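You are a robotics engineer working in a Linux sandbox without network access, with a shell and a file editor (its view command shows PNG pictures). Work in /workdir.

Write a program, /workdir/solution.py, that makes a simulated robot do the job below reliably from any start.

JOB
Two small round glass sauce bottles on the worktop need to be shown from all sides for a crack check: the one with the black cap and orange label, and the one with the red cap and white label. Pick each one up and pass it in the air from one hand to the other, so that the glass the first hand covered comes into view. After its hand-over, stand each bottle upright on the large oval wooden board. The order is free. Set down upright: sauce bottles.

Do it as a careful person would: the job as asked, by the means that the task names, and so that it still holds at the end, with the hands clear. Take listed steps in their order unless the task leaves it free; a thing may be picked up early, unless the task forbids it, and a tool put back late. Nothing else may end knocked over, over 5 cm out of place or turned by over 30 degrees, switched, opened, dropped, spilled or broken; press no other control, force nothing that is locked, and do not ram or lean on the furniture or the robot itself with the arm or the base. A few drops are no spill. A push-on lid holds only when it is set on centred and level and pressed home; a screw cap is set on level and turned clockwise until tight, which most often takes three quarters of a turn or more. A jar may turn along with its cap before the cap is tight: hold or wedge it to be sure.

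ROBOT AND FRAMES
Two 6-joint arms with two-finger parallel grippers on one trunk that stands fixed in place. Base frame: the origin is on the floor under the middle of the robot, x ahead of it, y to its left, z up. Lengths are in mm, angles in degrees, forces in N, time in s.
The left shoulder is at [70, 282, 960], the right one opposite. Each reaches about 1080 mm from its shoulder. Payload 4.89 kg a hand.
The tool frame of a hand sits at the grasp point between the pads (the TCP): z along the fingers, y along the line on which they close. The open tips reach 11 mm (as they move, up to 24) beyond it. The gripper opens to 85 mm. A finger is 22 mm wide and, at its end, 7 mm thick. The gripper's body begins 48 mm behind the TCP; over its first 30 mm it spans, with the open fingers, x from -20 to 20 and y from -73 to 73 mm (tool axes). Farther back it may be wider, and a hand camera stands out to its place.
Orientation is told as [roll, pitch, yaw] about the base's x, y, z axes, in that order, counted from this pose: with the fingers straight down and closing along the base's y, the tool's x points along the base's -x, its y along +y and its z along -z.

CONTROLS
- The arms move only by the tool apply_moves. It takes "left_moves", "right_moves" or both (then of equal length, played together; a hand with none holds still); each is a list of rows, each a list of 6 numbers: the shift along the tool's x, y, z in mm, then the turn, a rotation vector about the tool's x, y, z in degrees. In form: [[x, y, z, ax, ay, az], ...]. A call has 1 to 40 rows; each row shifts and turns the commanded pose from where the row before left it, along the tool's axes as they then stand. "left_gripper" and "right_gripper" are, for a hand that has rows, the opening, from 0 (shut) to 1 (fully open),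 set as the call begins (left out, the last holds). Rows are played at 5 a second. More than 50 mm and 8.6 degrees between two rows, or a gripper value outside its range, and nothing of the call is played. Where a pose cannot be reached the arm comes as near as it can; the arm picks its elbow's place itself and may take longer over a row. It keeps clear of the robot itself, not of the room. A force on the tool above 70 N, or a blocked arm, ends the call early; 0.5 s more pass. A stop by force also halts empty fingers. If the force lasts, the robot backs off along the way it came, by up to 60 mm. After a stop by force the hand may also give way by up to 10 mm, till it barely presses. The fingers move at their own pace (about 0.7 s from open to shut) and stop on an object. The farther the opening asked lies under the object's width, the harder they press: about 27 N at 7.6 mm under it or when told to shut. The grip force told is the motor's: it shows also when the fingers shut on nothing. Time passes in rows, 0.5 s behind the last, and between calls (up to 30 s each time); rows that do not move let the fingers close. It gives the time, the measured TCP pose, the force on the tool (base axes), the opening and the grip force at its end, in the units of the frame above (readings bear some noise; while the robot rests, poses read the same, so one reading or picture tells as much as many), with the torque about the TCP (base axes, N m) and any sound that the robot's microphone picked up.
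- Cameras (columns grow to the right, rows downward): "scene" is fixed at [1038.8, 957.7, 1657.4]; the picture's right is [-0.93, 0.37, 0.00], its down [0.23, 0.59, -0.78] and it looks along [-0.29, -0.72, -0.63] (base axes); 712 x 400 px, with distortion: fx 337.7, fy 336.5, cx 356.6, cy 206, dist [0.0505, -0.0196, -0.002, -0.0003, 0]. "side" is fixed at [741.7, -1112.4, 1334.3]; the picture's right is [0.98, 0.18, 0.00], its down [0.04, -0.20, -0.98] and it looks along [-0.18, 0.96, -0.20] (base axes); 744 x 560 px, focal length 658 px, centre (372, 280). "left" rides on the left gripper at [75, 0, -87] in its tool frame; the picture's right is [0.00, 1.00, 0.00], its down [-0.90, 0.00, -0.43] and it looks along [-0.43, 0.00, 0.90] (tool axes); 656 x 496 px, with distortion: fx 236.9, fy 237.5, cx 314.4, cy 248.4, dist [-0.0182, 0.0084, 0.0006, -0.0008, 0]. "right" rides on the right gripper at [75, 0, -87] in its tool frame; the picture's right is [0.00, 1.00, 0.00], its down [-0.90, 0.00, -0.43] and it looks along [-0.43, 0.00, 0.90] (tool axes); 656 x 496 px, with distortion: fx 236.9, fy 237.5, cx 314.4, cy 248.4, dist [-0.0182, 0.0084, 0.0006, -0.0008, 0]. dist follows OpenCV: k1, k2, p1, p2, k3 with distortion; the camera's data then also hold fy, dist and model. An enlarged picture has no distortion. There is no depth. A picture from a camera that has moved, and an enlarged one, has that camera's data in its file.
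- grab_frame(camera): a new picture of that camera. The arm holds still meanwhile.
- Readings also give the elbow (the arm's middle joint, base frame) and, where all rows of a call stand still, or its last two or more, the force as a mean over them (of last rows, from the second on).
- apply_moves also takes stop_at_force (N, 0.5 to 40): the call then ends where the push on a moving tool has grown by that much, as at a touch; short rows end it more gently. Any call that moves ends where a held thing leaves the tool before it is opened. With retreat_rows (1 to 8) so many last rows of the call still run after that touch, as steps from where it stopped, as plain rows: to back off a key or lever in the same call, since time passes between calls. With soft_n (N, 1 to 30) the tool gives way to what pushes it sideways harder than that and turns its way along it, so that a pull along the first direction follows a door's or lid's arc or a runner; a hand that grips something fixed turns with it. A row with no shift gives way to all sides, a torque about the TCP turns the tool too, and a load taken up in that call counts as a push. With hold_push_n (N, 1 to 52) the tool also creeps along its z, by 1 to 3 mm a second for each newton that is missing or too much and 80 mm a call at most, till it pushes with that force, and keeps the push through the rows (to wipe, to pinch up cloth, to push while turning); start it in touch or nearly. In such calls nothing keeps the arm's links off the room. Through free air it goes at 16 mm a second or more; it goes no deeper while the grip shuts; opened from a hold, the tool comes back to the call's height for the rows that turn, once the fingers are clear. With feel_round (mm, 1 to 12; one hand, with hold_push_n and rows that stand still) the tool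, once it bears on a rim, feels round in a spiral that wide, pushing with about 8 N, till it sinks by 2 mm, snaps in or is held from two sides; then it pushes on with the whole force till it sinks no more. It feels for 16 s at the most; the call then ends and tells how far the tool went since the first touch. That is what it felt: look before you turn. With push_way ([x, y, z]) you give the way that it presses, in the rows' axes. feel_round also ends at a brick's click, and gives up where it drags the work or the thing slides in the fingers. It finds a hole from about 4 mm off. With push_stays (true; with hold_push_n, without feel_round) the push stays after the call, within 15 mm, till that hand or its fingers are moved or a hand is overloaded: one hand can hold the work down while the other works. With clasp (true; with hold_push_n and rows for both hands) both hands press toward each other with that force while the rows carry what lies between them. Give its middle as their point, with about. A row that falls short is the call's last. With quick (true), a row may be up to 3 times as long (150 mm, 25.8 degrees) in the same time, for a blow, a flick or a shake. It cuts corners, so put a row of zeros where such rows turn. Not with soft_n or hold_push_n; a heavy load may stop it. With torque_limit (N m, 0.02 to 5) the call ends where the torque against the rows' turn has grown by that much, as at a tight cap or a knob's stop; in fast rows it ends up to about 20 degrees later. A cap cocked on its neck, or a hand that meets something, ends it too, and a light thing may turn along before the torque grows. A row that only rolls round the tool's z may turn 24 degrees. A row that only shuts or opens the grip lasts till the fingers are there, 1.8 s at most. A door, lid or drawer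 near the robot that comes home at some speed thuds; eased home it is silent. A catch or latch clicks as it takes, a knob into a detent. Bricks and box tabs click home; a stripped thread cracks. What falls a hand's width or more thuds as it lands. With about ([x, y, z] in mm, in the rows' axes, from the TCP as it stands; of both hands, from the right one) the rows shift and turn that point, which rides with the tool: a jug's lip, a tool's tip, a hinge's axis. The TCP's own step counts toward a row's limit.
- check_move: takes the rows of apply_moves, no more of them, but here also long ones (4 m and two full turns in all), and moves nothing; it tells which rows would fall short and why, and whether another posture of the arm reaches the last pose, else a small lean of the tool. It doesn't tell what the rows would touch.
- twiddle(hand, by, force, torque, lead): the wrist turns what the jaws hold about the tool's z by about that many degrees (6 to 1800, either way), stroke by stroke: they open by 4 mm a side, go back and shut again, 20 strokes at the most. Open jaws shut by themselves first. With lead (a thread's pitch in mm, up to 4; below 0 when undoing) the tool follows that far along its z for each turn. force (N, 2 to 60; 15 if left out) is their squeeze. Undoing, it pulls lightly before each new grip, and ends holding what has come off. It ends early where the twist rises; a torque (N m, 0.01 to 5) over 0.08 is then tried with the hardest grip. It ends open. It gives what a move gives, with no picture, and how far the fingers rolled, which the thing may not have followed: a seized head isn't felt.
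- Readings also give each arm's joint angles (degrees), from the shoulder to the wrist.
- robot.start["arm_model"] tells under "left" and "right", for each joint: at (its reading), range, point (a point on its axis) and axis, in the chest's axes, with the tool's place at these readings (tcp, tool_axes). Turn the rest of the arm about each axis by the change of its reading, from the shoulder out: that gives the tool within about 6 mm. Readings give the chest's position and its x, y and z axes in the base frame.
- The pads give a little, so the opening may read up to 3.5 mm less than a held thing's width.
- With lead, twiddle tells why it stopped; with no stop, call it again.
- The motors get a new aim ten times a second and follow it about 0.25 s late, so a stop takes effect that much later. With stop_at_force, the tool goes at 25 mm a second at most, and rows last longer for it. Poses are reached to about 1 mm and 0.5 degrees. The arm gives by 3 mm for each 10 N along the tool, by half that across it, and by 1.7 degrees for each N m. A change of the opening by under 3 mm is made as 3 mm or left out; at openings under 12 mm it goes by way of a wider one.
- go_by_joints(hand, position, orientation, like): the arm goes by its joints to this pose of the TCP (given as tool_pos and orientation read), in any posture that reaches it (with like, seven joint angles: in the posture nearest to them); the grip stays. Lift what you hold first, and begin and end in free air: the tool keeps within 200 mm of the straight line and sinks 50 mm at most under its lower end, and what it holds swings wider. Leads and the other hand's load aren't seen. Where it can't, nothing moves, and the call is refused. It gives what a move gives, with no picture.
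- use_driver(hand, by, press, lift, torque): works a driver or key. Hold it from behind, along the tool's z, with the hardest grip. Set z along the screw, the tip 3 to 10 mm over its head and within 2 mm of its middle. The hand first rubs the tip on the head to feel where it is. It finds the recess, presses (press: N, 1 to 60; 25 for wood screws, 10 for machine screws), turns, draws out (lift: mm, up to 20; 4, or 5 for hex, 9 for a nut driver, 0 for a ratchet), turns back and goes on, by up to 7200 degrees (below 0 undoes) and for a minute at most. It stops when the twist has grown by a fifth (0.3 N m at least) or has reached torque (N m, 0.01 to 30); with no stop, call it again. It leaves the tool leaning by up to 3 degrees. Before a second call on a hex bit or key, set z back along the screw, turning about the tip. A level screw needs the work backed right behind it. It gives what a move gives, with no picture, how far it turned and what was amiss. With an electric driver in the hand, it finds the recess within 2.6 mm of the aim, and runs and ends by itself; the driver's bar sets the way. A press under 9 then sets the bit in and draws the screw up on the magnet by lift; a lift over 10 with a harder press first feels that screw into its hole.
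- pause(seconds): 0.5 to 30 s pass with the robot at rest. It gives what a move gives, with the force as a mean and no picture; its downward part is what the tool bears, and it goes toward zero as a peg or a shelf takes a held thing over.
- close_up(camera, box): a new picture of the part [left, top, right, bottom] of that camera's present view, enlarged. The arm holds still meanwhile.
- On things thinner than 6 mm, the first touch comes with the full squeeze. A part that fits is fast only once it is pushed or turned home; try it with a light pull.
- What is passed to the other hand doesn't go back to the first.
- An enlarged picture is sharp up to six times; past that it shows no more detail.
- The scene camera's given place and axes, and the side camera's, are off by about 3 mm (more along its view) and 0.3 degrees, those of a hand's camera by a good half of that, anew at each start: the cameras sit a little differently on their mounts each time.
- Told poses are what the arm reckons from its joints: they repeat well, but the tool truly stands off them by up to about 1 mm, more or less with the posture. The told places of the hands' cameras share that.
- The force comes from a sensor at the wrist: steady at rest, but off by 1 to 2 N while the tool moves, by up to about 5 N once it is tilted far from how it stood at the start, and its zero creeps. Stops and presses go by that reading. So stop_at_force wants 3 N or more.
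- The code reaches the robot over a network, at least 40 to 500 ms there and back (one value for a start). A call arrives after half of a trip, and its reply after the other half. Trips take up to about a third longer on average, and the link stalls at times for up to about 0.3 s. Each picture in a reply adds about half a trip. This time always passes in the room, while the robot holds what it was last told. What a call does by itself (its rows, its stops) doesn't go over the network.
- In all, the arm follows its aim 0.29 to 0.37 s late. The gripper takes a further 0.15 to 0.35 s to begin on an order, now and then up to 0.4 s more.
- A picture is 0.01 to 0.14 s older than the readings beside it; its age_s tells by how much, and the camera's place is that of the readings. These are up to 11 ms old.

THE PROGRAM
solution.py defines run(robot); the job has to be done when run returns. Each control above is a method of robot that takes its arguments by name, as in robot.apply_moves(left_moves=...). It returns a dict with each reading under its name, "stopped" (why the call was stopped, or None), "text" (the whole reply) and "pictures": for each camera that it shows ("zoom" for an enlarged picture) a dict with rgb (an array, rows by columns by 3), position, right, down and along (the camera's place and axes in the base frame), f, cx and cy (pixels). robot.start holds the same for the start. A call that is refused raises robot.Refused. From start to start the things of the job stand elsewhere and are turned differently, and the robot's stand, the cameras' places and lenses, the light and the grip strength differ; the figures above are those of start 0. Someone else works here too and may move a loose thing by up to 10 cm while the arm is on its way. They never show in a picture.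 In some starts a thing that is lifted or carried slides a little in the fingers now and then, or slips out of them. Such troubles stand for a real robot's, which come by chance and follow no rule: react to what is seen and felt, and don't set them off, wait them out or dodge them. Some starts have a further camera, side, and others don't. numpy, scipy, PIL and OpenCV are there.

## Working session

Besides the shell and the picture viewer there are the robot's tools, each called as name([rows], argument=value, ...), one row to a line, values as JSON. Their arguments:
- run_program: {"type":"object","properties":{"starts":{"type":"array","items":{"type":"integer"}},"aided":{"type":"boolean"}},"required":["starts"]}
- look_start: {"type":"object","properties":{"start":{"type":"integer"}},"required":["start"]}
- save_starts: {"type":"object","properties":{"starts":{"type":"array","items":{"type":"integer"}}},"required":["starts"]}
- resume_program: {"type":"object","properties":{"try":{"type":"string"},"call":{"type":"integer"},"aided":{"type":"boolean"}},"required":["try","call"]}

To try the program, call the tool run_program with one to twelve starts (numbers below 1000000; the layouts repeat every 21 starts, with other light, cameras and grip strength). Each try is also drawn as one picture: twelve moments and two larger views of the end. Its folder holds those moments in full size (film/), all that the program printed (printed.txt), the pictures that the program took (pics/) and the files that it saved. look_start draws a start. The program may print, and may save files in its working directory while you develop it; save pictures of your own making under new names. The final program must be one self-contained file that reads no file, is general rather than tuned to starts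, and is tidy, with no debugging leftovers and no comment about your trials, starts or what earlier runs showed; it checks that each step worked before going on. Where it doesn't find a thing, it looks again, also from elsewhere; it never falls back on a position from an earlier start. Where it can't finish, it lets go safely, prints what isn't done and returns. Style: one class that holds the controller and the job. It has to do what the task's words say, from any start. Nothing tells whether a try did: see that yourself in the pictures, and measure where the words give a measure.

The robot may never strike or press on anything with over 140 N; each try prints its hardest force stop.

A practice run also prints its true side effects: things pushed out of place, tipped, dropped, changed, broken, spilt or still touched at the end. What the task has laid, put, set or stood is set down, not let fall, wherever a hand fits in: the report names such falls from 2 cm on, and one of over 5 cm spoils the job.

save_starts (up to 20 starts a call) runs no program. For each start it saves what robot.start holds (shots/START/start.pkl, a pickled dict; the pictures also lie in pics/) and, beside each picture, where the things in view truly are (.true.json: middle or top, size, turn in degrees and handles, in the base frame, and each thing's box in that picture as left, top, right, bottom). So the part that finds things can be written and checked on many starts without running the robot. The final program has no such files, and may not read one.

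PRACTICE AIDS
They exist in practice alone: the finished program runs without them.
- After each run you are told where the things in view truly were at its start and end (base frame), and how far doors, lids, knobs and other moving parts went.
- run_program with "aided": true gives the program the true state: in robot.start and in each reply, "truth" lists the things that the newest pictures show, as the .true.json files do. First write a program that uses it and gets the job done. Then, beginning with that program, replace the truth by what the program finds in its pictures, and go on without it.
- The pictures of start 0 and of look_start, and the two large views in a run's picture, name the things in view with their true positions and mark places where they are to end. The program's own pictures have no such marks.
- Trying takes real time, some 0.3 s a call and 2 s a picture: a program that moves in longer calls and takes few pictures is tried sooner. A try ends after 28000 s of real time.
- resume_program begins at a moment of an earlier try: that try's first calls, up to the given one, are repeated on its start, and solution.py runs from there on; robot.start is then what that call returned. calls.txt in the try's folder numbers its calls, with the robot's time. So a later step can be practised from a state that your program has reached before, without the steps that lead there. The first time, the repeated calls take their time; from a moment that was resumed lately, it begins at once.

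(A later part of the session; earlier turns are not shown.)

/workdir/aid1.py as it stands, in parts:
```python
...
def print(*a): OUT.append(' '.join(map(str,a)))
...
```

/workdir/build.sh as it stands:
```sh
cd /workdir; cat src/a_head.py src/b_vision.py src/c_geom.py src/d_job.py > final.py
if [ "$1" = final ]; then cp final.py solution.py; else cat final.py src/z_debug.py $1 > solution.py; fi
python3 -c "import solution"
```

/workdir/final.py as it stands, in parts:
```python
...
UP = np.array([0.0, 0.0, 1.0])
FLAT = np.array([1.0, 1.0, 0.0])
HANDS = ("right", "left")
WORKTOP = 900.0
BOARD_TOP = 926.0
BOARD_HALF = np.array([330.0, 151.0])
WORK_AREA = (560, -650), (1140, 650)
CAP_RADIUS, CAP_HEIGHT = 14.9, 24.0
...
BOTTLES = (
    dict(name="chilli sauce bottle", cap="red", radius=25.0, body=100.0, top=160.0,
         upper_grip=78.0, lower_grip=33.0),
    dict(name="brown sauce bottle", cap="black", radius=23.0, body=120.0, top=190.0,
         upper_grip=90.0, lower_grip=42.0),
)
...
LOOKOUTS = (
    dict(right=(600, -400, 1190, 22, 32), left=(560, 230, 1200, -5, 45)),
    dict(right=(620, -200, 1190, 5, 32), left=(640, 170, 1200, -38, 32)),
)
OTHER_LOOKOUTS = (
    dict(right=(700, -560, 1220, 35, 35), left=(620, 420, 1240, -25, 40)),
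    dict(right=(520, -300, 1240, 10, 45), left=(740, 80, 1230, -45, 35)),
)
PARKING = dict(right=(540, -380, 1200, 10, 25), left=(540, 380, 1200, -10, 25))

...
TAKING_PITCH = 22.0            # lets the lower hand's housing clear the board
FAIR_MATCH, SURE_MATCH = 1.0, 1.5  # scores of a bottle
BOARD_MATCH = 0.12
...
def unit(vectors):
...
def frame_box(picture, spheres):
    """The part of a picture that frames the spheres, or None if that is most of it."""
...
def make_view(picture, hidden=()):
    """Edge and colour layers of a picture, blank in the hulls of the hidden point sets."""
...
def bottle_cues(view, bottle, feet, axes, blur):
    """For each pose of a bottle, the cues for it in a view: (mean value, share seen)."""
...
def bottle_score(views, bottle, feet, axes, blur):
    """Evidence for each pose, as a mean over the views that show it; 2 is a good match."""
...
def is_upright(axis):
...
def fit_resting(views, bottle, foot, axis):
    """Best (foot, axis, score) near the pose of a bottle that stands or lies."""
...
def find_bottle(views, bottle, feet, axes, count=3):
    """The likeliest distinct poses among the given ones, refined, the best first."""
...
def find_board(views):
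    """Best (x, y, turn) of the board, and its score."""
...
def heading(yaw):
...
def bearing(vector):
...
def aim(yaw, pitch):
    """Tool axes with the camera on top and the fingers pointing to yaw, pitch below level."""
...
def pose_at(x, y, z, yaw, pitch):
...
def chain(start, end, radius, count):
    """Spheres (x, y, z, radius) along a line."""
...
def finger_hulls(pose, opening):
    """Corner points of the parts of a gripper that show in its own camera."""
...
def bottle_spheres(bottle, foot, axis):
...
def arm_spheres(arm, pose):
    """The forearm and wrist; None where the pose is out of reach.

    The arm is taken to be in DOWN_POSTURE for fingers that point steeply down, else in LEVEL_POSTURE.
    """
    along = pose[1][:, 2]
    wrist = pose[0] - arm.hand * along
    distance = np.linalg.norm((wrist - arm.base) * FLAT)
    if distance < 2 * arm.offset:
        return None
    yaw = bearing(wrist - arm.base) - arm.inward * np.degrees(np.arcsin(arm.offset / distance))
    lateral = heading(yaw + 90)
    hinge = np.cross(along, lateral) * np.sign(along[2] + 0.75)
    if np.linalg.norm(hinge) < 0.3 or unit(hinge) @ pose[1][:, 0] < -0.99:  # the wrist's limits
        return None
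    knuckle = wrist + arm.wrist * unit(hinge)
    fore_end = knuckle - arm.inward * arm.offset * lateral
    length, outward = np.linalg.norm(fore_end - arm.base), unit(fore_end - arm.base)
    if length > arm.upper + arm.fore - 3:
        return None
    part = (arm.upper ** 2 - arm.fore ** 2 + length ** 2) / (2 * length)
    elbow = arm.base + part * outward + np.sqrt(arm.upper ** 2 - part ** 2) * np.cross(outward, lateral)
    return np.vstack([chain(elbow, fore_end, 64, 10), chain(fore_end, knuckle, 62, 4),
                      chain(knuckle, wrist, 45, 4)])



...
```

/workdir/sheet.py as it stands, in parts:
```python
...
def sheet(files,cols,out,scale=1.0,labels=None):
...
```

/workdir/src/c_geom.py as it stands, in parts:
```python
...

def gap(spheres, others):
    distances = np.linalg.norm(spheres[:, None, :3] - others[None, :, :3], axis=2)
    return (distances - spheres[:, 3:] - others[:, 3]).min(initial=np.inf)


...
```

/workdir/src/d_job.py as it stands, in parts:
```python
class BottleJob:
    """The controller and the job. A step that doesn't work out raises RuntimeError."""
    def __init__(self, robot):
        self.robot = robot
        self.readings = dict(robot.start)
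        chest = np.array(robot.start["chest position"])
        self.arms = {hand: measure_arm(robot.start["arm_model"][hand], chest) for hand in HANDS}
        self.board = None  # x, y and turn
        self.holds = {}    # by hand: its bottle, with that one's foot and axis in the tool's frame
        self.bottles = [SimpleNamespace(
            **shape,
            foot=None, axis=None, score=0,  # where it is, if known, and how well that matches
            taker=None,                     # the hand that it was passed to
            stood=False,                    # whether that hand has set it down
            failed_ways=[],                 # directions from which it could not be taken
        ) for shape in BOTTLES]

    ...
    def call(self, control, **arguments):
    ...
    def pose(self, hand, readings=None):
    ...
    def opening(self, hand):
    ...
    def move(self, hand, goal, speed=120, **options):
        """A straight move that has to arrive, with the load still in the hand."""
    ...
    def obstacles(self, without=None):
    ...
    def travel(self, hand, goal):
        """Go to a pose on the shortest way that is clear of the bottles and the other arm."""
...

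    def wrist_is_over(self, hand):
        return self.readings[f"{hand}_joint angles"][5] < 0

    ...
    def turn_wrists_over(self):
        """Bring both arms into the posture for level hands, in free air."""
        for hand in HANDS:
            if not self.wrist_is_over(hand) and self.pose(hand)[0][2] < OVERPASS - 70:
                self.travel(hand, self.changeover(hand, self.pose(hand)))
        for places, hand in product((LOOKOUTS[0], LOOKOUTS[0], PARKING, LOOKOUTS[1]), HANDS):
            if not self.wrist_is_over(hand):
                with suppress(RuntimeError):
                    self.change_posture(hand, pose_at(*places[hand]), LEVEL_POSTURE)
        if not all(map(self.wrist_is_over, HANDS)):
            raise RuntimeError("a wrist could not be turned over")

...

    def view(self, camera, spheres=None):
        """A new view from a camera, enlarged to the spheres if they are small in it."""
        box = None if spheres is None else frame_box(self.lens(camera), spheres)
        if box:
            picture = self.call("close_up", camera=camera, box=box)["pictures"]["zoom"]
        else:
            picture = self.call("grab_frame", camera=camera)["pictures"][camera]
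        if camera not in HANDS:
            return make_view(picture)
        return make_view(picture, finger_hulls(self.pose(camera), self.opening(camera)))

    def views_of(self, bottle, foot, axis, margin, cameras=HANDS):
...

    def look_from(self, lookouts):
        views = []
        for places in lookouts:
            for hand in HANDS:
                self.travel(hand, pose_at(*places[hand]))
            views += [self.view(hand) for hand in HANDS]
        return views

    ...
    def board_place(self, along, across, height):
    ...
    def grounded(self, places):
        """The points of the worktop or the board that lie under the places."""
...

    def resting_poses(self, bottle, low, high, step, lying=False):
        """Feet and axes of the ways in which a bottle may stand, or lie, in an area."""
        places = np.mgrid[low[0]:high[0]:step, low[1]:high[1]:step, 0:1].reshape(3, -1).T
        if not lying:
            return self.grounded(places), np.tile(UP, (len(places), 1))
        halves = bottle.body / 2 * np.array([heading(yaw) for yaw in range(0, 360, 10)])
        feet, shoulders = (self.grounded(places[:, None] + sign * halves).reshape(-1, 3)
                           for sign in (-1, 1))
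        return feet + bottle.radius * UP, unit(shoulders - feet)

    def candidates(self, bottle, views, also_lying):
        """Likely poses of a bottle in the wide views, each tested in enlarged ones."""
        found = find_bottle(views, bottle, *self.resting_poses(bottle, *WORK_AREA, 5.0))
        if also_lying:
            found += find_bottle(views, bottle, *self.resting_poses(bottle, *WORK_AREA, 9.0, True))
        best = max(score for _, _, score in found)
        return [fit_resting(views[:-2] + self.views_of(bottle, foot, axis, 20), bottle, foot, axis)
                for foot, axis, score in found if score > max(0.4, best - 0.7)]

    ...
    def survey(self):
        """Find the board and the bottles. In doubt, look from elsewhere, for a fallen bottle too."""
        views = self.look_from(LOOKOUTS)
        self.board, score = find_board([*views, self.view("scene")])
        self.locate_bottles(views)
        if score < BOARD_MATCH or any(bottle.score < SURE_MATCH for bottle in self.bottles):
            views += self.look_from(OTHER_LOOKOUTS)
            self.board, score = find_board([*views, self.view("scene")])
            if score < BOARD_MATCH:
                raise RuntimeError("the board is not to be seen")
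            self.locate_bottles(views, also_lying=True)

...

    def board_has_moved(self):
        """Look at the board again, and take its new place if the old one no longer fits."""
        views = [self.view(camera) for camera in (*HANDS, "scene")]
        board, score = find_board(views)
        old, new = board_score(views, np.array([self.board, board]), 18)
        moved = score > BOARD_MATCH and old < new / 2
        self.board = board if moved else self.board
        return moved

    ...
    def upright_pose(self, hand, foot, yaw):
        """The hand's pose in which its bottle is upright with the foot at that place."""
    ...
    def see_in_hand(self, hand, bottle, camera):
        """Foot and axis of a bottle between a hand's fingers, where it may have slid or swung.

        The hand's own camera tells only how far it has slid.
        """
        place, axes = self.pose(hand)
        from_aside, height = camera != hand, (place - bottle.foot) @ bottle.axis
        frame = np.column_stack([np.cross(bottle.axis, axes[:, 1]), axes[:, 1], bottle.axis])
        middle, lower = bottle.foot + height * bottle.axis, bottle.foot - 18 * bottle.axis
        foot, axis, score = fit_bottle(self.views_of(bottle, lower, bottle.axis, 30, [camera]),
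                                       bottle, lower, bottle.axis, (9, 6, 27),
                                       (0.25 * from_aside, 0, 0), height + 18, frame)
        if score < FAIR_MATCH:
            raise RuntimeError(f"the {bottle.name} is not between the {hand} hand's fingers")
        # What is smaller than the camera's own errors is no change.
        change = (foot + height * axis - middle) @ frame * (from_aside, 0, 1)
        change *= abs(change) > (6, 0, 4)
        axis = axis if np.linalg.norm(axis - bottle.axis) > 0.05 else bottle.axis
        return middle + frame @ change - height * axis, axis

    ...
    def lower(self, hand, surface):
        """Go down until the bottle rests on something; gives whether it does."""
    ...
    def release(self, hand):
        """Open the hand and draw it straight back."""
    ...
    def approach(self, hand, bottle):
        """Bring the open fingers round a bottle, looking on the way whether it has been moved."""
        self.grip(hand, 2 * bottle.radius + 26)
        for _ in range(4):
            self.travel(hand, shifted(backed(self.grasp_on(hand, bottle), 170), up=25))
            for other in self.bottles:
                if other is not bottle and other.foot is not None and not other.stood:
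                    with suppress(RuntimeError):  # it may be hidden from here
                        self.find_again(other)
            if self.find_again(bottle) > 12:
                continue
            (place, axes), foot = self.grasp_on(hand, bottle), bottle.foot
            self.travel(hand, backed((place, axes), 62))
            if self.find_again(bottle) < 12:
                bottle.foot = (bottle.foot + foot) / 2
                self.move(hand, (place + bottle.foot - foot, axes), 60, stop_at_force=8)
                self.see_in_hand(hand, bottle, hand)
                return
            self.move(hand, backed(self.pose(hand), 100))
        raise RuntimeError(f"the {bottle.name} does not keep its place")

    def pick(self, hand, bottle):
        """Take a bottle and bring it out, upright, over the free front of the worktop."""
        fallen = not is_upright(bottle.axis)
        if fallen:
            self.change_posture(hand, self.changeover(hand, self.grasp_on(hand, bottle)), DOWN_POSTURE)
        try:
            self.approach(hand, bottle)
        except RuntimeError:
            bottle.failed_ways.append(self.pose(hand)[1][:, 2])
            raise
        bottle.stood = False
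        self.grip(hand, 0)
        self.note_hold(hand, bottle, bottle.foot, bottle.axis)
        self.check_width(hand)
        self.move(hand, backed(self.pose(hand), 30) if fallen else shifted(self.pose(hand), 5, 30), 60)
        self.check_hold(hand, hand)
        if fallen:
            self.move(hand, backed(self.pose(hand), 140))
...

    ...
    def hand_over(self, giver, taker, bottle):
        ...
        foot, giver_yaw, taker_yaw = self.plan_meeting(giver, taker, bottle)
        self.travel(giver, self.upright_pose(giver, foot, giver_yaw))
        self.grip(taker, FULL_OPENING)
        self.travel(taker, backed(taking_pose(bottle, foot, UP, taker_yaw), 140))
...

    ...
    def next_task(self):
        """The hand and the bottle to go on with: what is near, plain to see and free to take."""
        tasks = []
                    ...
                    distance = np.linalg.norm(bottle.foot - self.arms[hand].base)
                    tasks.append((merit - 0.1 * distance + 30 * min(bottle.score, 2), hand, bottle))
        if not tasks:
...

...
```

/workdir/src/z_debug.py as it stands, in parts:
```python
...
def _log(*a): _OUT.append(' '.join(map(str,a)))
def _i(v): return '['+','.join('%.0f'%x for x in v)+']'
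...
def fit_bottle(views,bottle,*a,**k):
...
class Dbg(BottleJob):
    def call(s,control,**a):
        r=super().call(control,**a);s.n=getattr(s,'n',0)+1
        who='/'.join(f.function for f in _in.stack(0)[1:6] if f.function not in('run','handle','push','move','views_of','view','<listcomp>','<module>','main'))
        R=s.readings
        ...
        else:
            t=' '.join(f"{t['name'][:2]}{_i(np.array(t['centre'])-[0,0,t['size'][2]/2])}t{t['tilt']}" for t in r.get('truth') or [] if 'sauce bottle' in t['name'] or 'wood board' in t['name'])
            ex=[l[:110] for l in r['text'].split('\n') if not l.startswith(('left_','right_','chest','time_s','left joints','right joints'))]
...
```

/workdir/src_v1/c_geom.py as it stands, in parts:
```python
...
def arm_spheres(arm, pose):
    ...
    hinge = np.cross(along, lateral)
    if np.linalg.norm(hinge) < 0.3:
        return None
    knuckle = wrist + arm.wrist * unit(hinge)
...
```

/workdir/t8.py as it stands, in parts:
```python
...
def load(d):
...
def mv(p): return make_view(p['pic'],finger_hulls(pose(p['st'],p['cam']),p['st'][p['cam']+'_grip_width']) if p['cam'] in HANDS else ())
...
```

```bash
cd /workdir; cat > t13.py <<'E'
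from t8 import *
from sheet import sheet
B={b['cap']:SimpleNamespace(**b) for b in BOTTLES}
P=load('runs/010_start106');Q=[p for p in P if 95<=p['n']<=109]
foot=np.array([754.,333,926]);ims=[];lab=[]
for p in Q:
    if p['cam']=='scene': continue
    v=mv(p);c=bottle_cues(v,B['black'],foot[None],UP[None],2)
    seen=np.mean([s[0] for _,s in c.values()])
    if seen>.05: print(p['n'],p['cam'],'%.2f'%seen,'%.2f'%bottle_score([v],B['black'],foot[None],UP[None],2)[0],' '.join('%s %.1f'%(k[:7],a[0]) for k,(a,s) in c.items()))
    ims.append(p['pic']['rgb'][:,:,::-1].copy());lab.append(str(p['n'])+p['cam'])
sheet(ims[:4]+ims[6:10],4,'my/c1.png',0.55,lab[:4]+lab[6:10])
E
python3 t13.py
```

```text
95 right 0.41 0.09 lower_b 0.3 upper_b 0.2 shoulde 0.0 cap_sid 0.0 cap_top 0.0 cap_bot 0.0 foot 0.1 cap_col 0.0 beside_ 0.0 red_bod 0.0 sauce 0.5 dark_fo 1.0 wood_ar 0.6
96 left 1.00 2.53 lower_b 0.6 upper_b 0.4 shoulde 0.3 cap_sid 0.7 cap_top 0.7 cap_bot 0.5 foot 0.4 cap_col 0.8 beside_ 0.0 red_bod 0.0 sauce 1.0 dark_fo 0.3 wood_ar 0.7
99 right 0.28 -0.26 lower_b 0.4 upper_b 0.0 shoulde 0.0 cap_sid 0.0 cap_top 0.0 cap_bot 0.0 foot -0.1 cap_col 0.0 beside_ 0.0 red_bod 0.0 sauce 0.0 dark_fo 0.7 wood_ar 0.4
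100 left 0.10 0.47 lower_b 0.0 upper_b 0.0 shoulde 0.0 cap_sid 0.0 cap_top 0.5 cap_bot 0.0 foot 0.0 cap_col 0.0 beside_ 0.0 red_bod 0.0 sauce 0.0 dark_fo 0.0 wood_ar 0.0
102 right 0.28 -0.51 lower_b 0.5 upper_b 0.0 shoulde 0.0 cap_sid 0.0 cap_top 0.0 cap_bot 0.0 foot -0.2 cap_col 0.0 beside_ 0.0 red_bod 0.0 sauce 0.0 dark_fo 0.0 wood_ar 0.5
104 right 0.28 -0.53 lower_b 0.4 upper_b 0.0 shoulde 0.0 cap_sid 0.0 cap_top 0.0 cap_bot 0.0 foot -0.2 cap_col 0.0 beside_ 0.0 red_bod 0.0 sauce 0.0 dark_fo 0.0 wood_ar 0.5
105 left 0.10 0.29 lower_b 0.0 upper_b 0.0 shoulde 0.0 cap_sid 0.0 cap_top 0.4 cap_bot 0.0 foot 0.0 cap_col 0.0 beside_ 0.0 red_bod 0.0 sauce 0.0 dark_fo 0.0 wood_ar 0.0
```

View /workdir/my/c1.png

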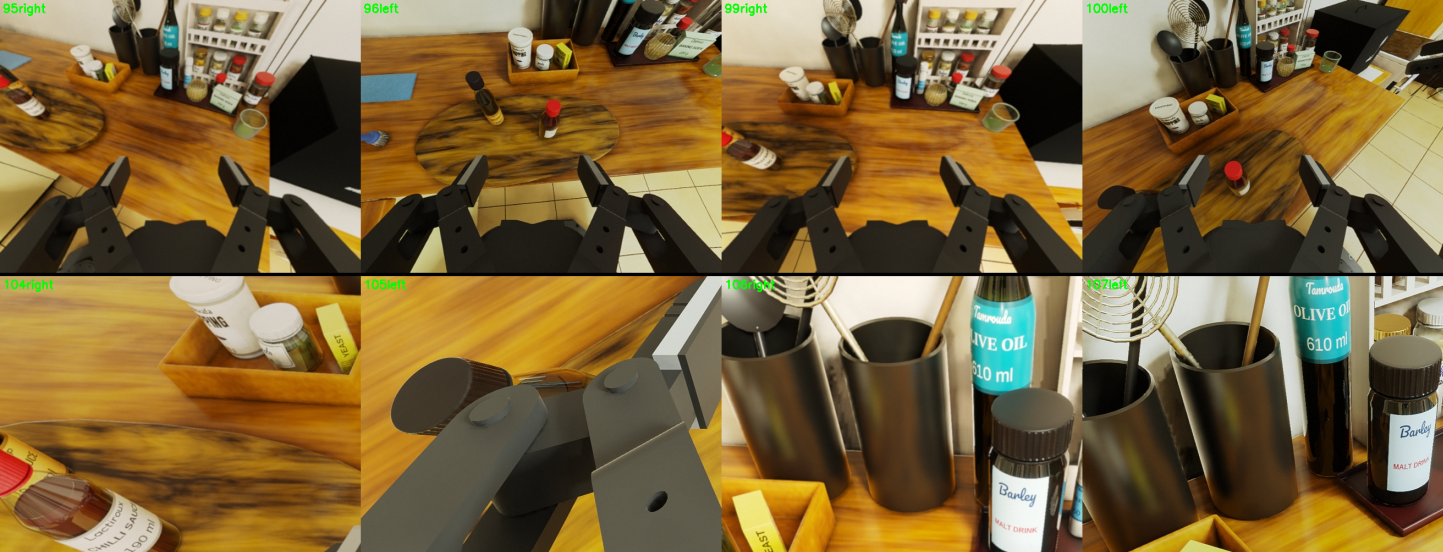

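```bash
cd /workdir; python3 - <<'E'
def sub(f,a,b):
    s=open(f).read();assert s.count(a)==1,(f,a,s.count(a));open(f,'w').write(s.replace(a,b))
def cut(f,a,b,new):
    s=open(f).read();i=s.index(a);j=s.index(b,i);open(f,'w').write(s[:i]+new+s[j:])
f='src/a_head.py'
cut(f,'OTHER_LOOKOUTS','PARKING','''OTHER_LOOKOUTS = (
    dict(right=(620, -560, 1190, 10, 30), left=(600, 460, 1200, 0, 30)),
    dict(right=(500, -190, 1200, 15, 38), left=(500, 190, 1200, -15, 38)),
)
''')
sub(f,'(560, -650), (1140, 650)','(560, -650), (1110, 650)')
sub(f,'1.0, 1.5  #','1.0, 1.6  #')
f='src/c_geom.py'
sub(f,'''    if np.linalg.norm(hinge) < 0.3 or unit(hinge) @ pose[1][:, 0] < -0.99:  # the wrist's limits
''','''    if np.linalg.norm(hinge) < 0.3:
''')
sub(f,'''    return np.vstack([chain(elbow''','''    if unit(hinge) @ unit(fore_end - elbow) > 0.905 or unit(hinge) @ pose[1][:, 0] < -0.99:
        return None  # a wrist joint is at its end
    return np.vstack([chain(elbow''')
f='src/d_job.py'
sub(f,'''            foot=None, axis=None, score=0,  # where it is, if known, and how well that matches
            taker=None,                     # the hand that it was passed to
            stood=False,                    # whether that hand has set it down
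            failed_ways=[],                 # directions from which it could not be taken
''','''            foot=None, axis=None,  # where it is, if that is known
            taker=None,            # the hand that it was passed to
            stood=False,           # whether that hand has set it down
            failed_ways=[],        # directions from which it could not be taken
''')
sub(f,'''    def wrist_is_over(''','''    def travel_both(self, goals):
        """Bring both hands to their poses, first the one that makes room for the other."""
        def inward_step(hand):
            return self.arms[hand].inward * (goals[hand][0] - self.pose(hand)[0])[1]

        for hand in sorted(HANDS, key=inward_step):
            self.travel(hand, goals[hand])

    def wrist_is_over(''')
sub(f,'''            for hand in HANDS:
                self.travel(hand, pose_at(*places[hand]))
            views +=''','''            self.travel_both({hand: pose_at(*places[hand]) for hand in HANDS})
            views +=''')
cut(f,'    def candidates(','    def board_has_moved','''    def facing(self, hand, place):
        """A pose above the bottles' height from which the hand's camera faces a place."""
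        base = self.arms[hand].base
        yaw, distance = bearing(place - base), np.linalg.norm((place - base) * FLAT)
        return base * FLAT + np.clip(distance - 330, 510, 640) * heading(yaw) + 1200 * UP, aim(yaw, 25)

    def search(self, bottle, views, low, high, step, lying, count):
        """The likeliest poses of a bottle that stands, or lies, in an area."""
        places = np.mgrid[low[0]:high[0]:step, low[1]:high[1]:step, 0:1].reshape(3, -1).T
        for other in self.bottles:
            if other is not bottle and other.foot is not None:
                middle = other.foot + other.body / 2 * other.axis
                places = places[np.linalg.norm((places - middle) * FLAT, axis=1) > 40]
        if not lying:
            return find_bottle(views, bottle, self.grounded(places), np.tile(UP, (len(places), 1)), count)
        halves = bottle.body / 2 * np.array([heading(yaw) for yaw in range(0, 360, 10)])
        feet, shoulders = (self.grounded(places[:, None] + sign * halves).reshape(-1, 3)
                           for sign in (-1, 1))
        return find_bottle(views, bottle, feet + bottle.radius * UP, unit(shoulders - feet), count)

    def find_again(self, bottle):
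        """Look for a bottle round its last place; gives how far off it is, inf if it isn't there."""
        last, lying = bottle.foot, not is_upright(bottle.axis)
        views, middle = self.views_of(bottle, last, bottle.axis, 70), last + bottle.body / 2 * bottle.axis
        foot, axis, score = self.search(bottle, views, middle - 110, middle + 110, 5.0 if lying else 3.0,
                                        lying, 2)[0]
        if score < SURE_MATCH:
            return np.inf
        bottle.foot, bottle.axis = foot if lying else self.grounded(foot), axis
        return np.linalg.norm(bottle.foot - last)

    def confirm(self, bottle):
        """Face a bottle's supposed place with both cameras, and forget it if nothing is there."""
        self.travel_both({hand: self.facing(hand, bottle.foot) for hand in HANDS})
        if self.find_again(bottle) == np.inf:
            bottle.foot = bottle.axis = None

    def survey(self):
        """Find the bottles: where they were, else from the lookouts, else from others, fallen too."""
        for bottle in self.bottles:
            if bottle.foot is not None:
                self.confirm(bottle)
        views = []
        for lookouts, ways in ((LOOKOUTS, [False]), (OTHER_LOOKOUTS, [False, True])):
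            if all(bottle.foot is not None for bottle in self.bottles):
                return
            views += self.look_from(lookouts)
            board, score = find_board([*views, self.view("scene")])
            if score < BOARD_MATCH:
                continue
            self.board = board
            for bottle in self.bottles:
                if bottle.foot is None:
                    found = [pose for lying in ways for pose in self.search(
                        bottle, views, *WORK_AREA, 9.0 if lying else 5.0, lying, 3)]
                    for foot, axis, score in sorted(found, key=lambda pose: -pose[2]):
                        if bottle.foot is None and score > 0.4:
                            bottle.foot, bottle.axis = foot, axis
                            self.confirm(bottle)

''')
cut(f,'    def resting_poses(','    def facing(','')
sub(f,'''                    with suppress(RuntimeError):  # it may be hidden from here
                        self.find_again(other)
''','''                    self.find_again(other)
''')
sub(f,'''        raise RuntimeError(f"the {bottle.name} does not keep its place")''','''        raise RuntimeError(f"the {bottle.name} is not where it was")''')
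sub(f,'''        fallen = not is_upright(bottle.axis)
        if fallen:
''','''        fallen = not is_upright(bottle.axis)
        self.travel_both({each: self.facing(each, bottle.foot) for each in HANDS})
        if fallen:
''')
sub(f,'''        self.travel(giver, self.upright_pose(giver, foot, giver_yaw))
''','''        self.travel(taker, pose_at(*PARKING[taker]))
        self.travel(giver, self.upright_pose(giver, foot, giver_yaw))
''')
sub(f,' + 30 * min(bottle.score, 2)','')
sub(f,'what is near, plain to see and free to take','what is near and free to take')
sub(f,'''        for hand in HANDS:
            with suppress(RuntimeError):
                self.travel(hand, pose_at(*PARKING[hand]))
''','''        with suppress(RuntimeError):
            self.travel_both({hand: pose_at(*PARKING[hand]) for hand in HANDS})
''')
E
sh build.sh; cat > t14.py <<'E'
from final import *
import pickle,kin
s=pickle.load(open('shots/0/start.pkl','rb'))
class R: start=s
J=BottleJob(R)
def chk(h,pose):
    A=kin.Arm(s,h);q=A.ik(*pose,[0,0,100,-20,-90,0])
    return (arm_spheres(J.arms[h],pose) is not None, None if q is None else q.round().astype(int).tolist())
for pl in LOOKOUTS+OTHER_LOOKOUTS+(PARKING,):
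    print([chk(h,pose_at(*pl[h])) for h in HANDS])
print('old',chk('right',pose_at(700,-560,1220,35,35)),chk('right',pose_at(687,-496,1214,31,34.5)))
for T in ((950,-200),(750,330),(680,160),(1070,-400),(600,400),(600,-600),(1100,600)):
    print(T,[chk(h,J.facing(h,np.array([*T,900.]))) for h in HANDS])
E
python3 t14.py
```

```text
[(True, [-31, 1, 89, -47, -47, -36]), (True, [7, 4, 77, -54, -91, 1])]
[(True, [10, 6, 80, -35, -95, 3]), (True, [-1, 12, 74, -43, -57, -24])]
[(True, [-46, 7, 83, -46, -44, -37]), (True, [-31, -4, 91, -37, -64, -16])]
[(True, [10, -6, 89, -45, -86, -3]), (True, [10, -6, 89, -45, -86, -3])]
[(False, [-30, -15, 103, -34, -54, -20]), (False, [-30, -15, 103, -34, -54, -20])]
old (False, None) (False, None)
(950, -200) [(True, [-8, -1, 90, -28, -71, -9]), (True, [16, 7, 82, -28, -73, -8])]
(750, 330) [(True, [29, 7, 82, -28, -73, -8]), (True, [-20, -12, 100, -30, -65, -12])]
(680, 160) [(True, [17, -11, 99, -29, -66, -12]), (True, [-5, -12, 100, -30, -65, -12])]
(1070, -400) [(True, [-17, 7, 82, -28, -73, -8]), (True, [20, 7, 82, -28, -73, -8])]
(600, 400) [(True, [38, 7, 82, -28, -73, -8]), (True, [-25, -12, 100, -30, -65, -12])]
(600, -600) [(True, [-46, -12, 100, -30, -65, -12]), (True, [44, 7, 82, -28, -73, -8])]
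(1100, 600) [(True, [26, 7, 82, -28, -73, -8]), (True, [-28, 7, 82, -28, -73, -8])]
```

```bash
cd /workdir; sed -i 's/^PARKING = .*/PARKING = dict(right=(570, -380, 1200, 10, 25), left=(570, 380, 1200, -10, 25))/' src/a_head.py; sh build.sh
cat > an.py <<'E'
import re,sys,numpy as np,glob
def vec(s): return np.array([float(x) for x in s.split(',')])
ALL={}
for d in sys.argv[1:]:
    L=open(d+'/log.txt').read().split('\n')
    tr={};hold={};msgs=[];prev=None;fmax=0
    for l in L:
        if l.startswith('!!!'): msgs.append(l[18:])
        m=re.match(r'(\d+) ([\d.]+) (\S*):',l)
        if m:
            old=dict(tr);n=m.group(1)+' '+m.group(3)
            for k,v,t in re.findall(r'(br|ch|ol)\[([-\d,]+)\]t(\d+)',l): tr[k]=(vec(v),int(t))
            H={h:(vec(p),float(w),float(f),vec(F)) for h,p,w,f,F in re.findall(r'\| ([RL])\[([-\d,]+)\] w([\d.]+) f(-?\d+) F\[([-\d,]+)\]',l)}
            for h,(p,w,f,F) in H.items():
                if np.linalg.norm(F)>14: msgs.append(f'force {n} {h} {F}')
                if w<60:
                    for k in ('br','ch'):
                        if k in tr and np.linalg.norm((tr[k][0]-p)[:2])<30:
                            g=p[2]-tr[k][0][2]
                            if (h,k) in hold and abs(g-hold[h,k])>3.5: msgs.append(f'slide {n} {h} {k} {hold[h,k]:.0f}->{g:.0f}')
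                            if tr[k][1]>3 and tr[k][1]!=old[k][1] or (tr[k][1]>2 and 'lower' in n): msgs.append(f'tilt {n} {k} {tr[k][1]}')
                            hold[h,k]=g
                else: hold.pop((h,'br'),0);hold.pop((h,'ch'),0)
            for k in tr:
                if k in old and np.linalg.norm(tr[k][0]-old[k][0])>3.5 and not any(kk==k for _,kk in hold): msgs.append(f'moved {n} {k} {old[k]} {tr[k]}')
            ex=l.split("['",1)[1] if "['" in l else ''
            if ex and 'lower' not in n: msgs.append(f'note {n} {ex[:90]}')
            prev=None
            continue
        m=re.match(r'\s+fit (\w+) (\S+) \[([-\d,]+)\] lean \[([-\d,]+)\] ([-\d.]+)',l)
        if m and tr:
            k='ch' if m.group(1)=='red' else 'br'
            if k not in tr: continue
            e=vec(m.group(3))-tr[k][0];s=float(m.group(5));tag=m.group(2).replace('find_bottle/search/','')
            if np.linalg.norm(e[:2])<25:
                if prev!=(k,tag): ALL.setdefault(tag,[]).append((np.linalg.norm(e[:2]),e[2],s,np.linalg.norm(vec(m.group(4))),d.split('start')[1]));prev=(k,tag)
            else: ALL.setdefault('false '+tag,[]).append((0,0,s,0,d.split('start')[1]))
        m=re.match(r'\s+board \[([-\d,]+)\] ([-\d.]+)',l)
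        if m and 'ol' in tr: ALL.setdefault('board',[]).append((np.linalg.norm(vec(m.group(1))[:2]-tr['ol'][0][:2]),0,float(m.group(2)),0,d.split('start')[1]))
    if msgs: print(d[5:],' ; '.join(msgs)[:700])
for t,v in sorted(ALL.items()):
    v=np.array(v,float)
    print(t,len(v),f"max {v[:,2].max():.2f}@{v[v[:,2].argmax(),4]:.0f}" if t.startswith('false') else f"e{v[:,0].max():.0f}@{v[v[:,0].argmax(),4]:.0f} z{v[:,1].min():.0f}..{v[:,1].max():.0f} s{v[:,2].min():.2f}@{v[v[:,2].argmin(),4]:.0f} med{np.median(v[:,2]):.1f} lean{v[:,3].max():.0f}")
E
```

```text
(no output)
```

run_program(starts=[106,6,120,4,108,117], aided=true)

```text
start 106: the program ran to its end; ended at 175 s after 105 calls; force stops 0; side effects: none; picture: runs/011_start106/film.png
truly, at the start (base frame, mm): brown sauce bottle middle [832.0, -121.0, 995.0], turned -125.0 degrees; olive wood board middle [704.0, 261.0, 913.0], turned 2.0 degrees; chilli sauce bottle middle [1024.0, -73.0, 980.0], turned -92.0 degrees
truly, at the end (base frame, mm): brown sauce bottle middle [752.0, 336.0, 1021.0], turned -38.0 degrees; olive wood board middle [704.0, 261.0, 913.0], turned 2.0 degrees; chilli sauce bottle middle [691.0, 175.0, 1006.0], turned -14.0 degrees
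The chilli sauce bottle was handed over and stands on the board.
The brown sauce bottle was handed over and stands on the board.

start 6: the program ran to its end; ended at 169 s after 105 calls; force stops 0; side effects: none; picture: runs/011_start6/film.png
truly, at the start (base frame, mm): brown sauce bottle middle [1067.0, -201.0, 995.0], turned -148.0 degrees; olive wood board middle [800.0, 180.0, 913.0], turned -177.0 degrees; chilli sauce bottle middle [991.0, -201.0, 980.0], turned 85.0 degrees
truly, at the end (base frame, mm): brown sauce bottle middle [788.0, 86.0, 1021.0], turned -65.0 degrees; olive wood board middle [800.0, 180.0, 913.0], turned -177.0 degrees; chilli sauce bottle middle [840.0, 249.0, 1006.0], turned 180.0 degrees
The chilli sauce bottle was handed over and stands on the board.
The brown sauce bottle was handed over and stands on the board.

start 120: the program ran to its end; ended at 168 s after 105 calls; force stops 0; side effects: none; picture: runs/011_start120/film.png
truly, at the start (base frame, mm): brown sauce bottle middle [892.0, -271.0, 995.0], turned -138.0 degrees; olive wood board middle [741.0, 221.0, 913.0], turned 2.0 degrees; chilli sauce bottle middle [984.0, -162.0, 980.0], turned 113.0 degrees
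truly, at the end (base frame, mm): brown sauce bottle middle [783.0, 295.0, 1021.0], turned -38.0 degrees; olive wood board middle [741.0, 221.0, 913.0], turned 2.0 degrees; chilli sauce bottle middle [725.0, 135.0, 1006.0], turned -164.0 degrees; dish brush middle [730.0, 720.0, 920.0], turned -90.0 degrees
The chilli sauce bottle was handed over and stands on the board.
The brown sauce bottle was handed over and stands on the board.

start 4: the program ran to its end; ended at 179 s after 105 calls; force stops 0; side effects: none; picture: runs/011_start4/film.png
truly, at the start (base frame, mm): brown sauce bottle middle [966.0, -395.0, 995.0], turned 140.0 degrees; olive wood board middle [748.0, -18.0, 913.0], turned -2.0 degrees; chilli sauce bottle middle [1018.0, -151.0, 980.0], turned 97.0 degrees
truly, at the end (base frame, mm): brown sauce bottle middle [795.0, 55.0, 1021.0], turned -135.0 degrees; olive wood board middle [748.0, -18.0, 913.0], turned -2.0 degrees; chilli sauce bottle middle [731.0, -103.0, 1006.0], turned 159.0 degrees
The chilli sauce bottle was handed over and stands on the board.
The brown sauce bottle was handed over and stands on the board.

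start 108: the program ran to its end; ended at 179 s after 105 calls; force stops 0; side effects: none; picture: runs/011_start108/film.png
truly, at the start (base frame, mm): brown sauce bottle middle [942.0, -104.0, 995.0], turned -164.0 degrees; olive wood board middle [695.0, 233.0, 913.0], turned -6.0 degrees; chilli sauce bottle middle [1056.0, -66.0, 980.0], turned -170.0 degrees
truly, at the end (base frame, mm): brown sauce bottle middle [747.0, 306.0, 1021.0], turned -73.0 degrees; olive wood board middle [695.0, 233.0, 913.0], turned -6.0 degrees; chilli sauce bottle middle [670.0, 153.0, 1006.0], turned -93.0 degrees
The chilli sauce bottle was handed over and stands on the board.
The brown sauce bottle was handed over and stands on the board.

start 117: the program ran to its end; ended at 170 s after 105 calls; force stops 0; side effects: none; picture: runs/011_start117/film.png
truly, at the start (base frame, mm): brown sauce bottle middle [987.0, -41.0, 995.0], turned 46.0 degrees; olive wood board middle [714.0, 303.0, 913.0], turned 177.0 degrees; chilli sauce bottle middle [930.0, -175.0, 980.0], turned 36.0 degrees
truly, at the end (base frame, mm): brown sauce bottle middle [696.0, 211.0, 1021.0], turned 126.0 degrees; olive wood board middle [714.0, 303.0, 913.0], turned 177.0 degrees; chilli sauce bottle middle [762.0, 368.0, 1006.0], turned 138.0 degrees
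The chilli sauce bottle was handed over and stands on the board.
The brown sauce bottle was handed over and stands on the board.
```

```bash
cd /workdir; python3 an.py runs/011_*
```

```text
011_start108 force 84 grip/release/hand_over R [9. 9. 6.]
011_start4 slide 78 travel/hand_over R ch 78->84
approach/pick 12 e8@106 z-7..4 s2.18@108 med2.9 lean0
board 18 e51@117 z0..0 s0.18@106 med0.3 lean0
check_hold/hand_over 24 e8@120 z-6..2 s1.60@108 med2.4 lean2
check_hold/pick 12 e8@106 z-8..4 s1.95@117 med2.7 lean0
check_hold/stand_on_board 12 e9@117 z-6..3 s1.85@106 med2.3 lean1
false find_again/approach 16 max 1.36@120
false find_again/confirm 20 max 1.86@6
false survey 24 max 0.77@106
find_again/approach 30 e7@108 z-4..4 s1.04@6 med3.2 lean0
find_again/confirm 36 e5@4 z-3..3 s1.70@6 med3.4 lean0
survey 12 e5@117 z-3..3 s0.76@6 med2.1 lean0
```

```bash
cd /workdir; grep -v '^[0-9]' runs/011_start6/log.txt | head -24; cat > t15.py <<'E'
from t8 import *
from sheet import sheet
P=load(sys.argv[1]);a,b=int(sys.argv[2]),int(sys.argv[3]);Q=[p for p in P if a<=p['n']<=b]
sheet([p['pic']['rgb'][:,:,::-1].copy() for p in Q],4,'my/c1.png',0.55,[str(p['n'])+p['cam'] for p in Q])
E
python3 t15.py runs/011_start6 10 24
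```

```text
    board [798,172,3] 0.59
    fit red find_bottle/search/survey [991,-200,897] lean [0,0] 2.45
    fit red find_bottle/search/survey [568,475,897] lean [0,0] 0.56
    fit red find_bottle/search/survey [568,482,904] lean [0,0] 0.54
    fit red find_bottle/search/find_again/confirm [990,-202,898] lean [0,0] 3.85
    fit red find_bottle/search/find_again/confirm [978,-204,904] lean [0,0] 1.83
    fit black find_bottle/search/survey [1066,-202,897] lean [0,0] 0.76
    fit black find_bottle/search/survey [568,460,896] lean [0,0] 0.47
    fit black find_bottle/search/survey [565,420,903] lean [0,0] 0.32
    fit black find_bottle/search/find_again/confirm [1066,-200,898] lean [0,0] 1.70
    fit black find_bottle/search/find_again/confirm [1169,-143,904] lean [0,0] 1.41
    fit black find_bottle/search/find_again/approach [1068,-201,897] lean [0,0] 1.04
    fit black find_bottle/search/find_again/approach [1055,-191,896] lean [0,0] 0.96
    fit red find_bottle/search/find_again/approach [991,-201,897] lean [0,0] 4.17
    fit red find_bottle/search/find_again/approach [977,-204,901] lean [0,0] 1.50
    fit red find_bottle/search/find_again/approach [990,-201,897] lean [0,0] 3.75
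    fit red find_bottle/search/find_again/approach [1061,-297,900] lean [0,0] -0.02
    fit red approach/pick [998,-199,893] lean [0,0] 2.91
    fit red check_hold/pick [993,-200,922] lean [0,-0] 2.92
    fit red check_hold/hand_over [826,-2,972] lean [-0,-0] 2.29
    fit red check_hold/hand_over [819,5,970] lean [1,-1] 2.77
    board [801,173,4] 0.33
    fit red check_hold/stand_on_board [837,256,966] lean [1,-0] 2.11
    fit red find_bottle/search/find_again/confirm [839,249,923] lean [0,0] 3.74
```

View /workdir/my/c1.png

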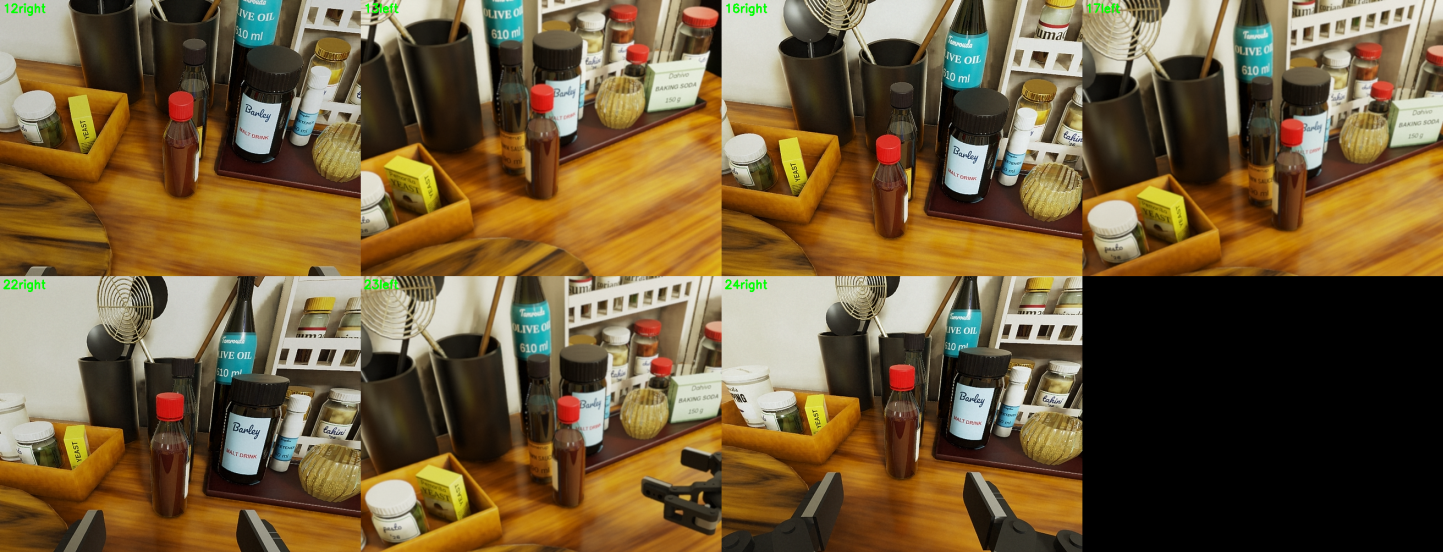

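```bash
cd /workdir; grep -h 'find_again' runs/011_*/log.txt | grep black | awk '{print $3,$NF}' | awk -F'[][,]' '$2>1100' | sort -k2 -n | tail -4; cat > t16.py <<'E'
from t8 import *
B={b['cap']:SimpleNamespace(**b) for b in BOTTLES}
P=load('runs/011_start6')
def hull(b,foot,axis):
    s=bottle_spheres(b,foot,axis);d=np.vstack([np.eye(3),-np.eye(3),[[1,1,0],[1,-1,0],[-1,1,0],[-1,-1,0]]/np.sqrt(2)])
    return (s[:,None,:3]+s[:,None,3:]*d).reshape(-1,3)
for ns in ((16,17),(22,23)):
    Q=[p for p in P if p['n'] in ns]
    for extra in ([],[hull(B['red'],np.array([990,-202,900.]),UP)]):
        V=[make_view(p['pic'],finger_hulls(pose(p['st'],p['cam']),85)+extra) for p in Q]
        print(ns,len(extra),fit_resting(V,B['black'],np.array([1066,-200,900.]),UP)[::2],[round(fit_resting([v],B['black'],np.array([1066,-200,900.]),UP)[2],2) for v in V])
E
python3 t16.py
```

```text
(16, 17) 0 (array([1065.87828732, -200.54452224,  897.36013029]), np.float64(1.6952788562497505)) [np.float64(0.97), np.float64(1.88)]
(16, 17) 1 (array([1065.50728587, -200.54726655,  898.17552727]), np.float64(2.2628686888513796)) [np.float64(2.01), np.float64(1.87)]
(22, 23) 0 (array([1067.25856241, -200.90876344,  896.74295578]), np.float64(1.056021029085117)) [np.float64(-0.44), np.float64(1.7)]
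(22, 23) 1 (array([1068.49177261, -201.05213807,  897.11950329]), np.float64(1.7858598630977085)) [np.float64(1.42), np.float64(1.88)]
```

```bash
cd /workdir; python3 - <<'E'
def sub(f,a,b):
    s=open(f).read();assert s.count(a)==1,(f,a,s.count(a));open(f,'w').write(s.replace(a,b))
def cut(f,a,b,new):
    s=open(f).read();i=s.index(a);j=s.index(b,i);open(f,'w').write(s[:i]+new+s[j:])
sub('src/c_geom.py','def gap(','''def hull_points(spheres):
    rays = unit(np.array([ray for ray in product((-1, 0, 1), repeat=3) if any(ray)]))
    return (spheres[:, None, :3] + spheres[:, None, 3:] * rays).reshape(-1, 3)


def gap(''')
f='src/d_job.py'
cut(f,'    def view(','    def look_from','''    def view(self, camera, box=None, hidden=()):
        """A new view from a camera, or of a box in its picture, with its own fingers blanked."""
        if box:
            picture = self.call("close_up", camera=camera, box=box)["pictures"]["zoom"]
        else:
            picture = self.call("grab_frame", camera=camera)["pictures"][camera]
        fingers = finger_hulls(self.pose(camera), self.opening(camera)) if camera in HANDS else []
        return make_view(picture, [*fingers, *hidden])

    def view_of(self, bottle, camera, margin):
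        """A view enlarged to a bottle's place, with the other bottle blanked if that is in front."""
        lens, spheres = self.lens(camera), bottle_spheres(bottle, bottle.foot, bottle.axis)
        others, eye = self.obstacles(bottle), np.array([[*lens["position"], 0]])
        in_front = (gap(others, eye) < gap(spheres, eye)
                    and np.all((others[:, :3] - lens["position"]) @ lens["along"] > 40))
        return self.view(camera, frame_box(lens, spheres + (0, 0, 0, margin)),
                         [hull_points(others)] if in_front else [])

''')
cut(f,'    def search(','        for other in self.bottles:','''    def search(self, bottle, views, area, step, lying, count):
        """The likeliest poses of a bottle that stands, or lies, in an area."""
        (near, right), (far, left) = area
        places = np.mgrid[near:far:step, right:left:step, 0:1].reshape(3, -1).T
''')
cut(f,'        last, lying = bottle.foot','        if score < SURE_MATCH:','''        last, lying = bottle.foot, not is_upright(bottle.axis)
        middle = np.clip((last + bottle.body / 2 * bottle.axis)[:2], *WORK_AREA)
        area = np.clip([middle - 110, middle + 110], *WORK_AREA)
        views = [self.view_of(bottle, camera, 70) for camera in HANDS]
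        foot, axis, score = self.search(bottle, views, area, 5.0 if lying else 3.0, lying, 2)[0]
''')
sub(f,'bottle, views, *WORK_AREA, 9.0','bottle, views, WORK_AREA, 9.0')
sub(f,'''        foot, axis, score = fit_bottle(self.views_of(bottle, lower, bottle.axis, 30, [camera]),
                                       bottle, lower, bottle.axis, (9, 6, 27),
                                       (0.25 * from_aside, 0, 0), height + 18, frame)
''','''        foot, axis, score = fit_bottle([self.view_of(bottle, camera, 45)], bottle, lower, bottle.axis,
                                       (9, 6, 27), (0.25 * from_aside, 0, 0), height + 18, frame)
''')
s=open('src/z_debug.py').read().replace("'views_of'","'view_of'");open('src/z_debug.py','w').write(s)
E
cat > src/h_topple.py <<'E'

class Stage(Dbg):
    def stage(s):
        rng=np.random.default_rng(int(abs(s.robot.start['left_tool_pos'][0]*10)))
        s.turn_wrists_over();s.survey();hand,b=s.next_task();s.pick(hand,b)
        onboard=rng.random()<.4
        foot=s.board_place(rng.uniform(-170,60),rng.uniform(-10,30),BOARD_TOP) if onboard else np.array([rng.uniform(760,830),min(rng.uniform(-330,-200),s.board[1]-450),WORKTOP])
        yaw=bearing(foot-s.arms[hand].base)+rng.uniform(-10,40)
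        s.travel('left',pose_at(*PARKING['left']))
        s.travel(hand,s.upright_pose(hand,foot+42*UP,yaw))
        p,R=s.upright_pose(hand,foot+20*UP,yaw);mode=rng.choice(['left','right','away'])
        T=Rotation.from_rotvec(np.radians(32)*dict(left=-heading(yaw),right=heading(yaw),away=heading(yaw+90))[mode]).as_matrix()
        f=foot+20*UP
        s.move(hand,(f+T@(p-f),T@R),60);s.lower(hand,foot[2]+12);s.release(hand)
        print('staged',b.cap,_i(foot),'yaw %.0f'%yaw,mode);_log('=== staged')
        b.axis=UP;b.foot=foot
def run(robot):
    j=Stage(robot)
    try: j.stage();j.run()
    finally: open('log.txt','w').write('\n'.join(_OUT)+'\n');_pk.dump(_PICS,open('log.pkl','wb'))
E
sed -i "s/t = ' '/t=' '/; s/{_i(np.array(t\['centre'\])-\[0,0,t\['size'\]\[2\]\/2\])}t{t\['tilt'\]}/{_i(np.array(t['centre'])-[0,0,t['size'][2]\/2*(t['tilt']<45)])}t{t['tilt']}/" src/z_debug.py
sh build.sh src/h_topple.py
```

```text
(no output)
```

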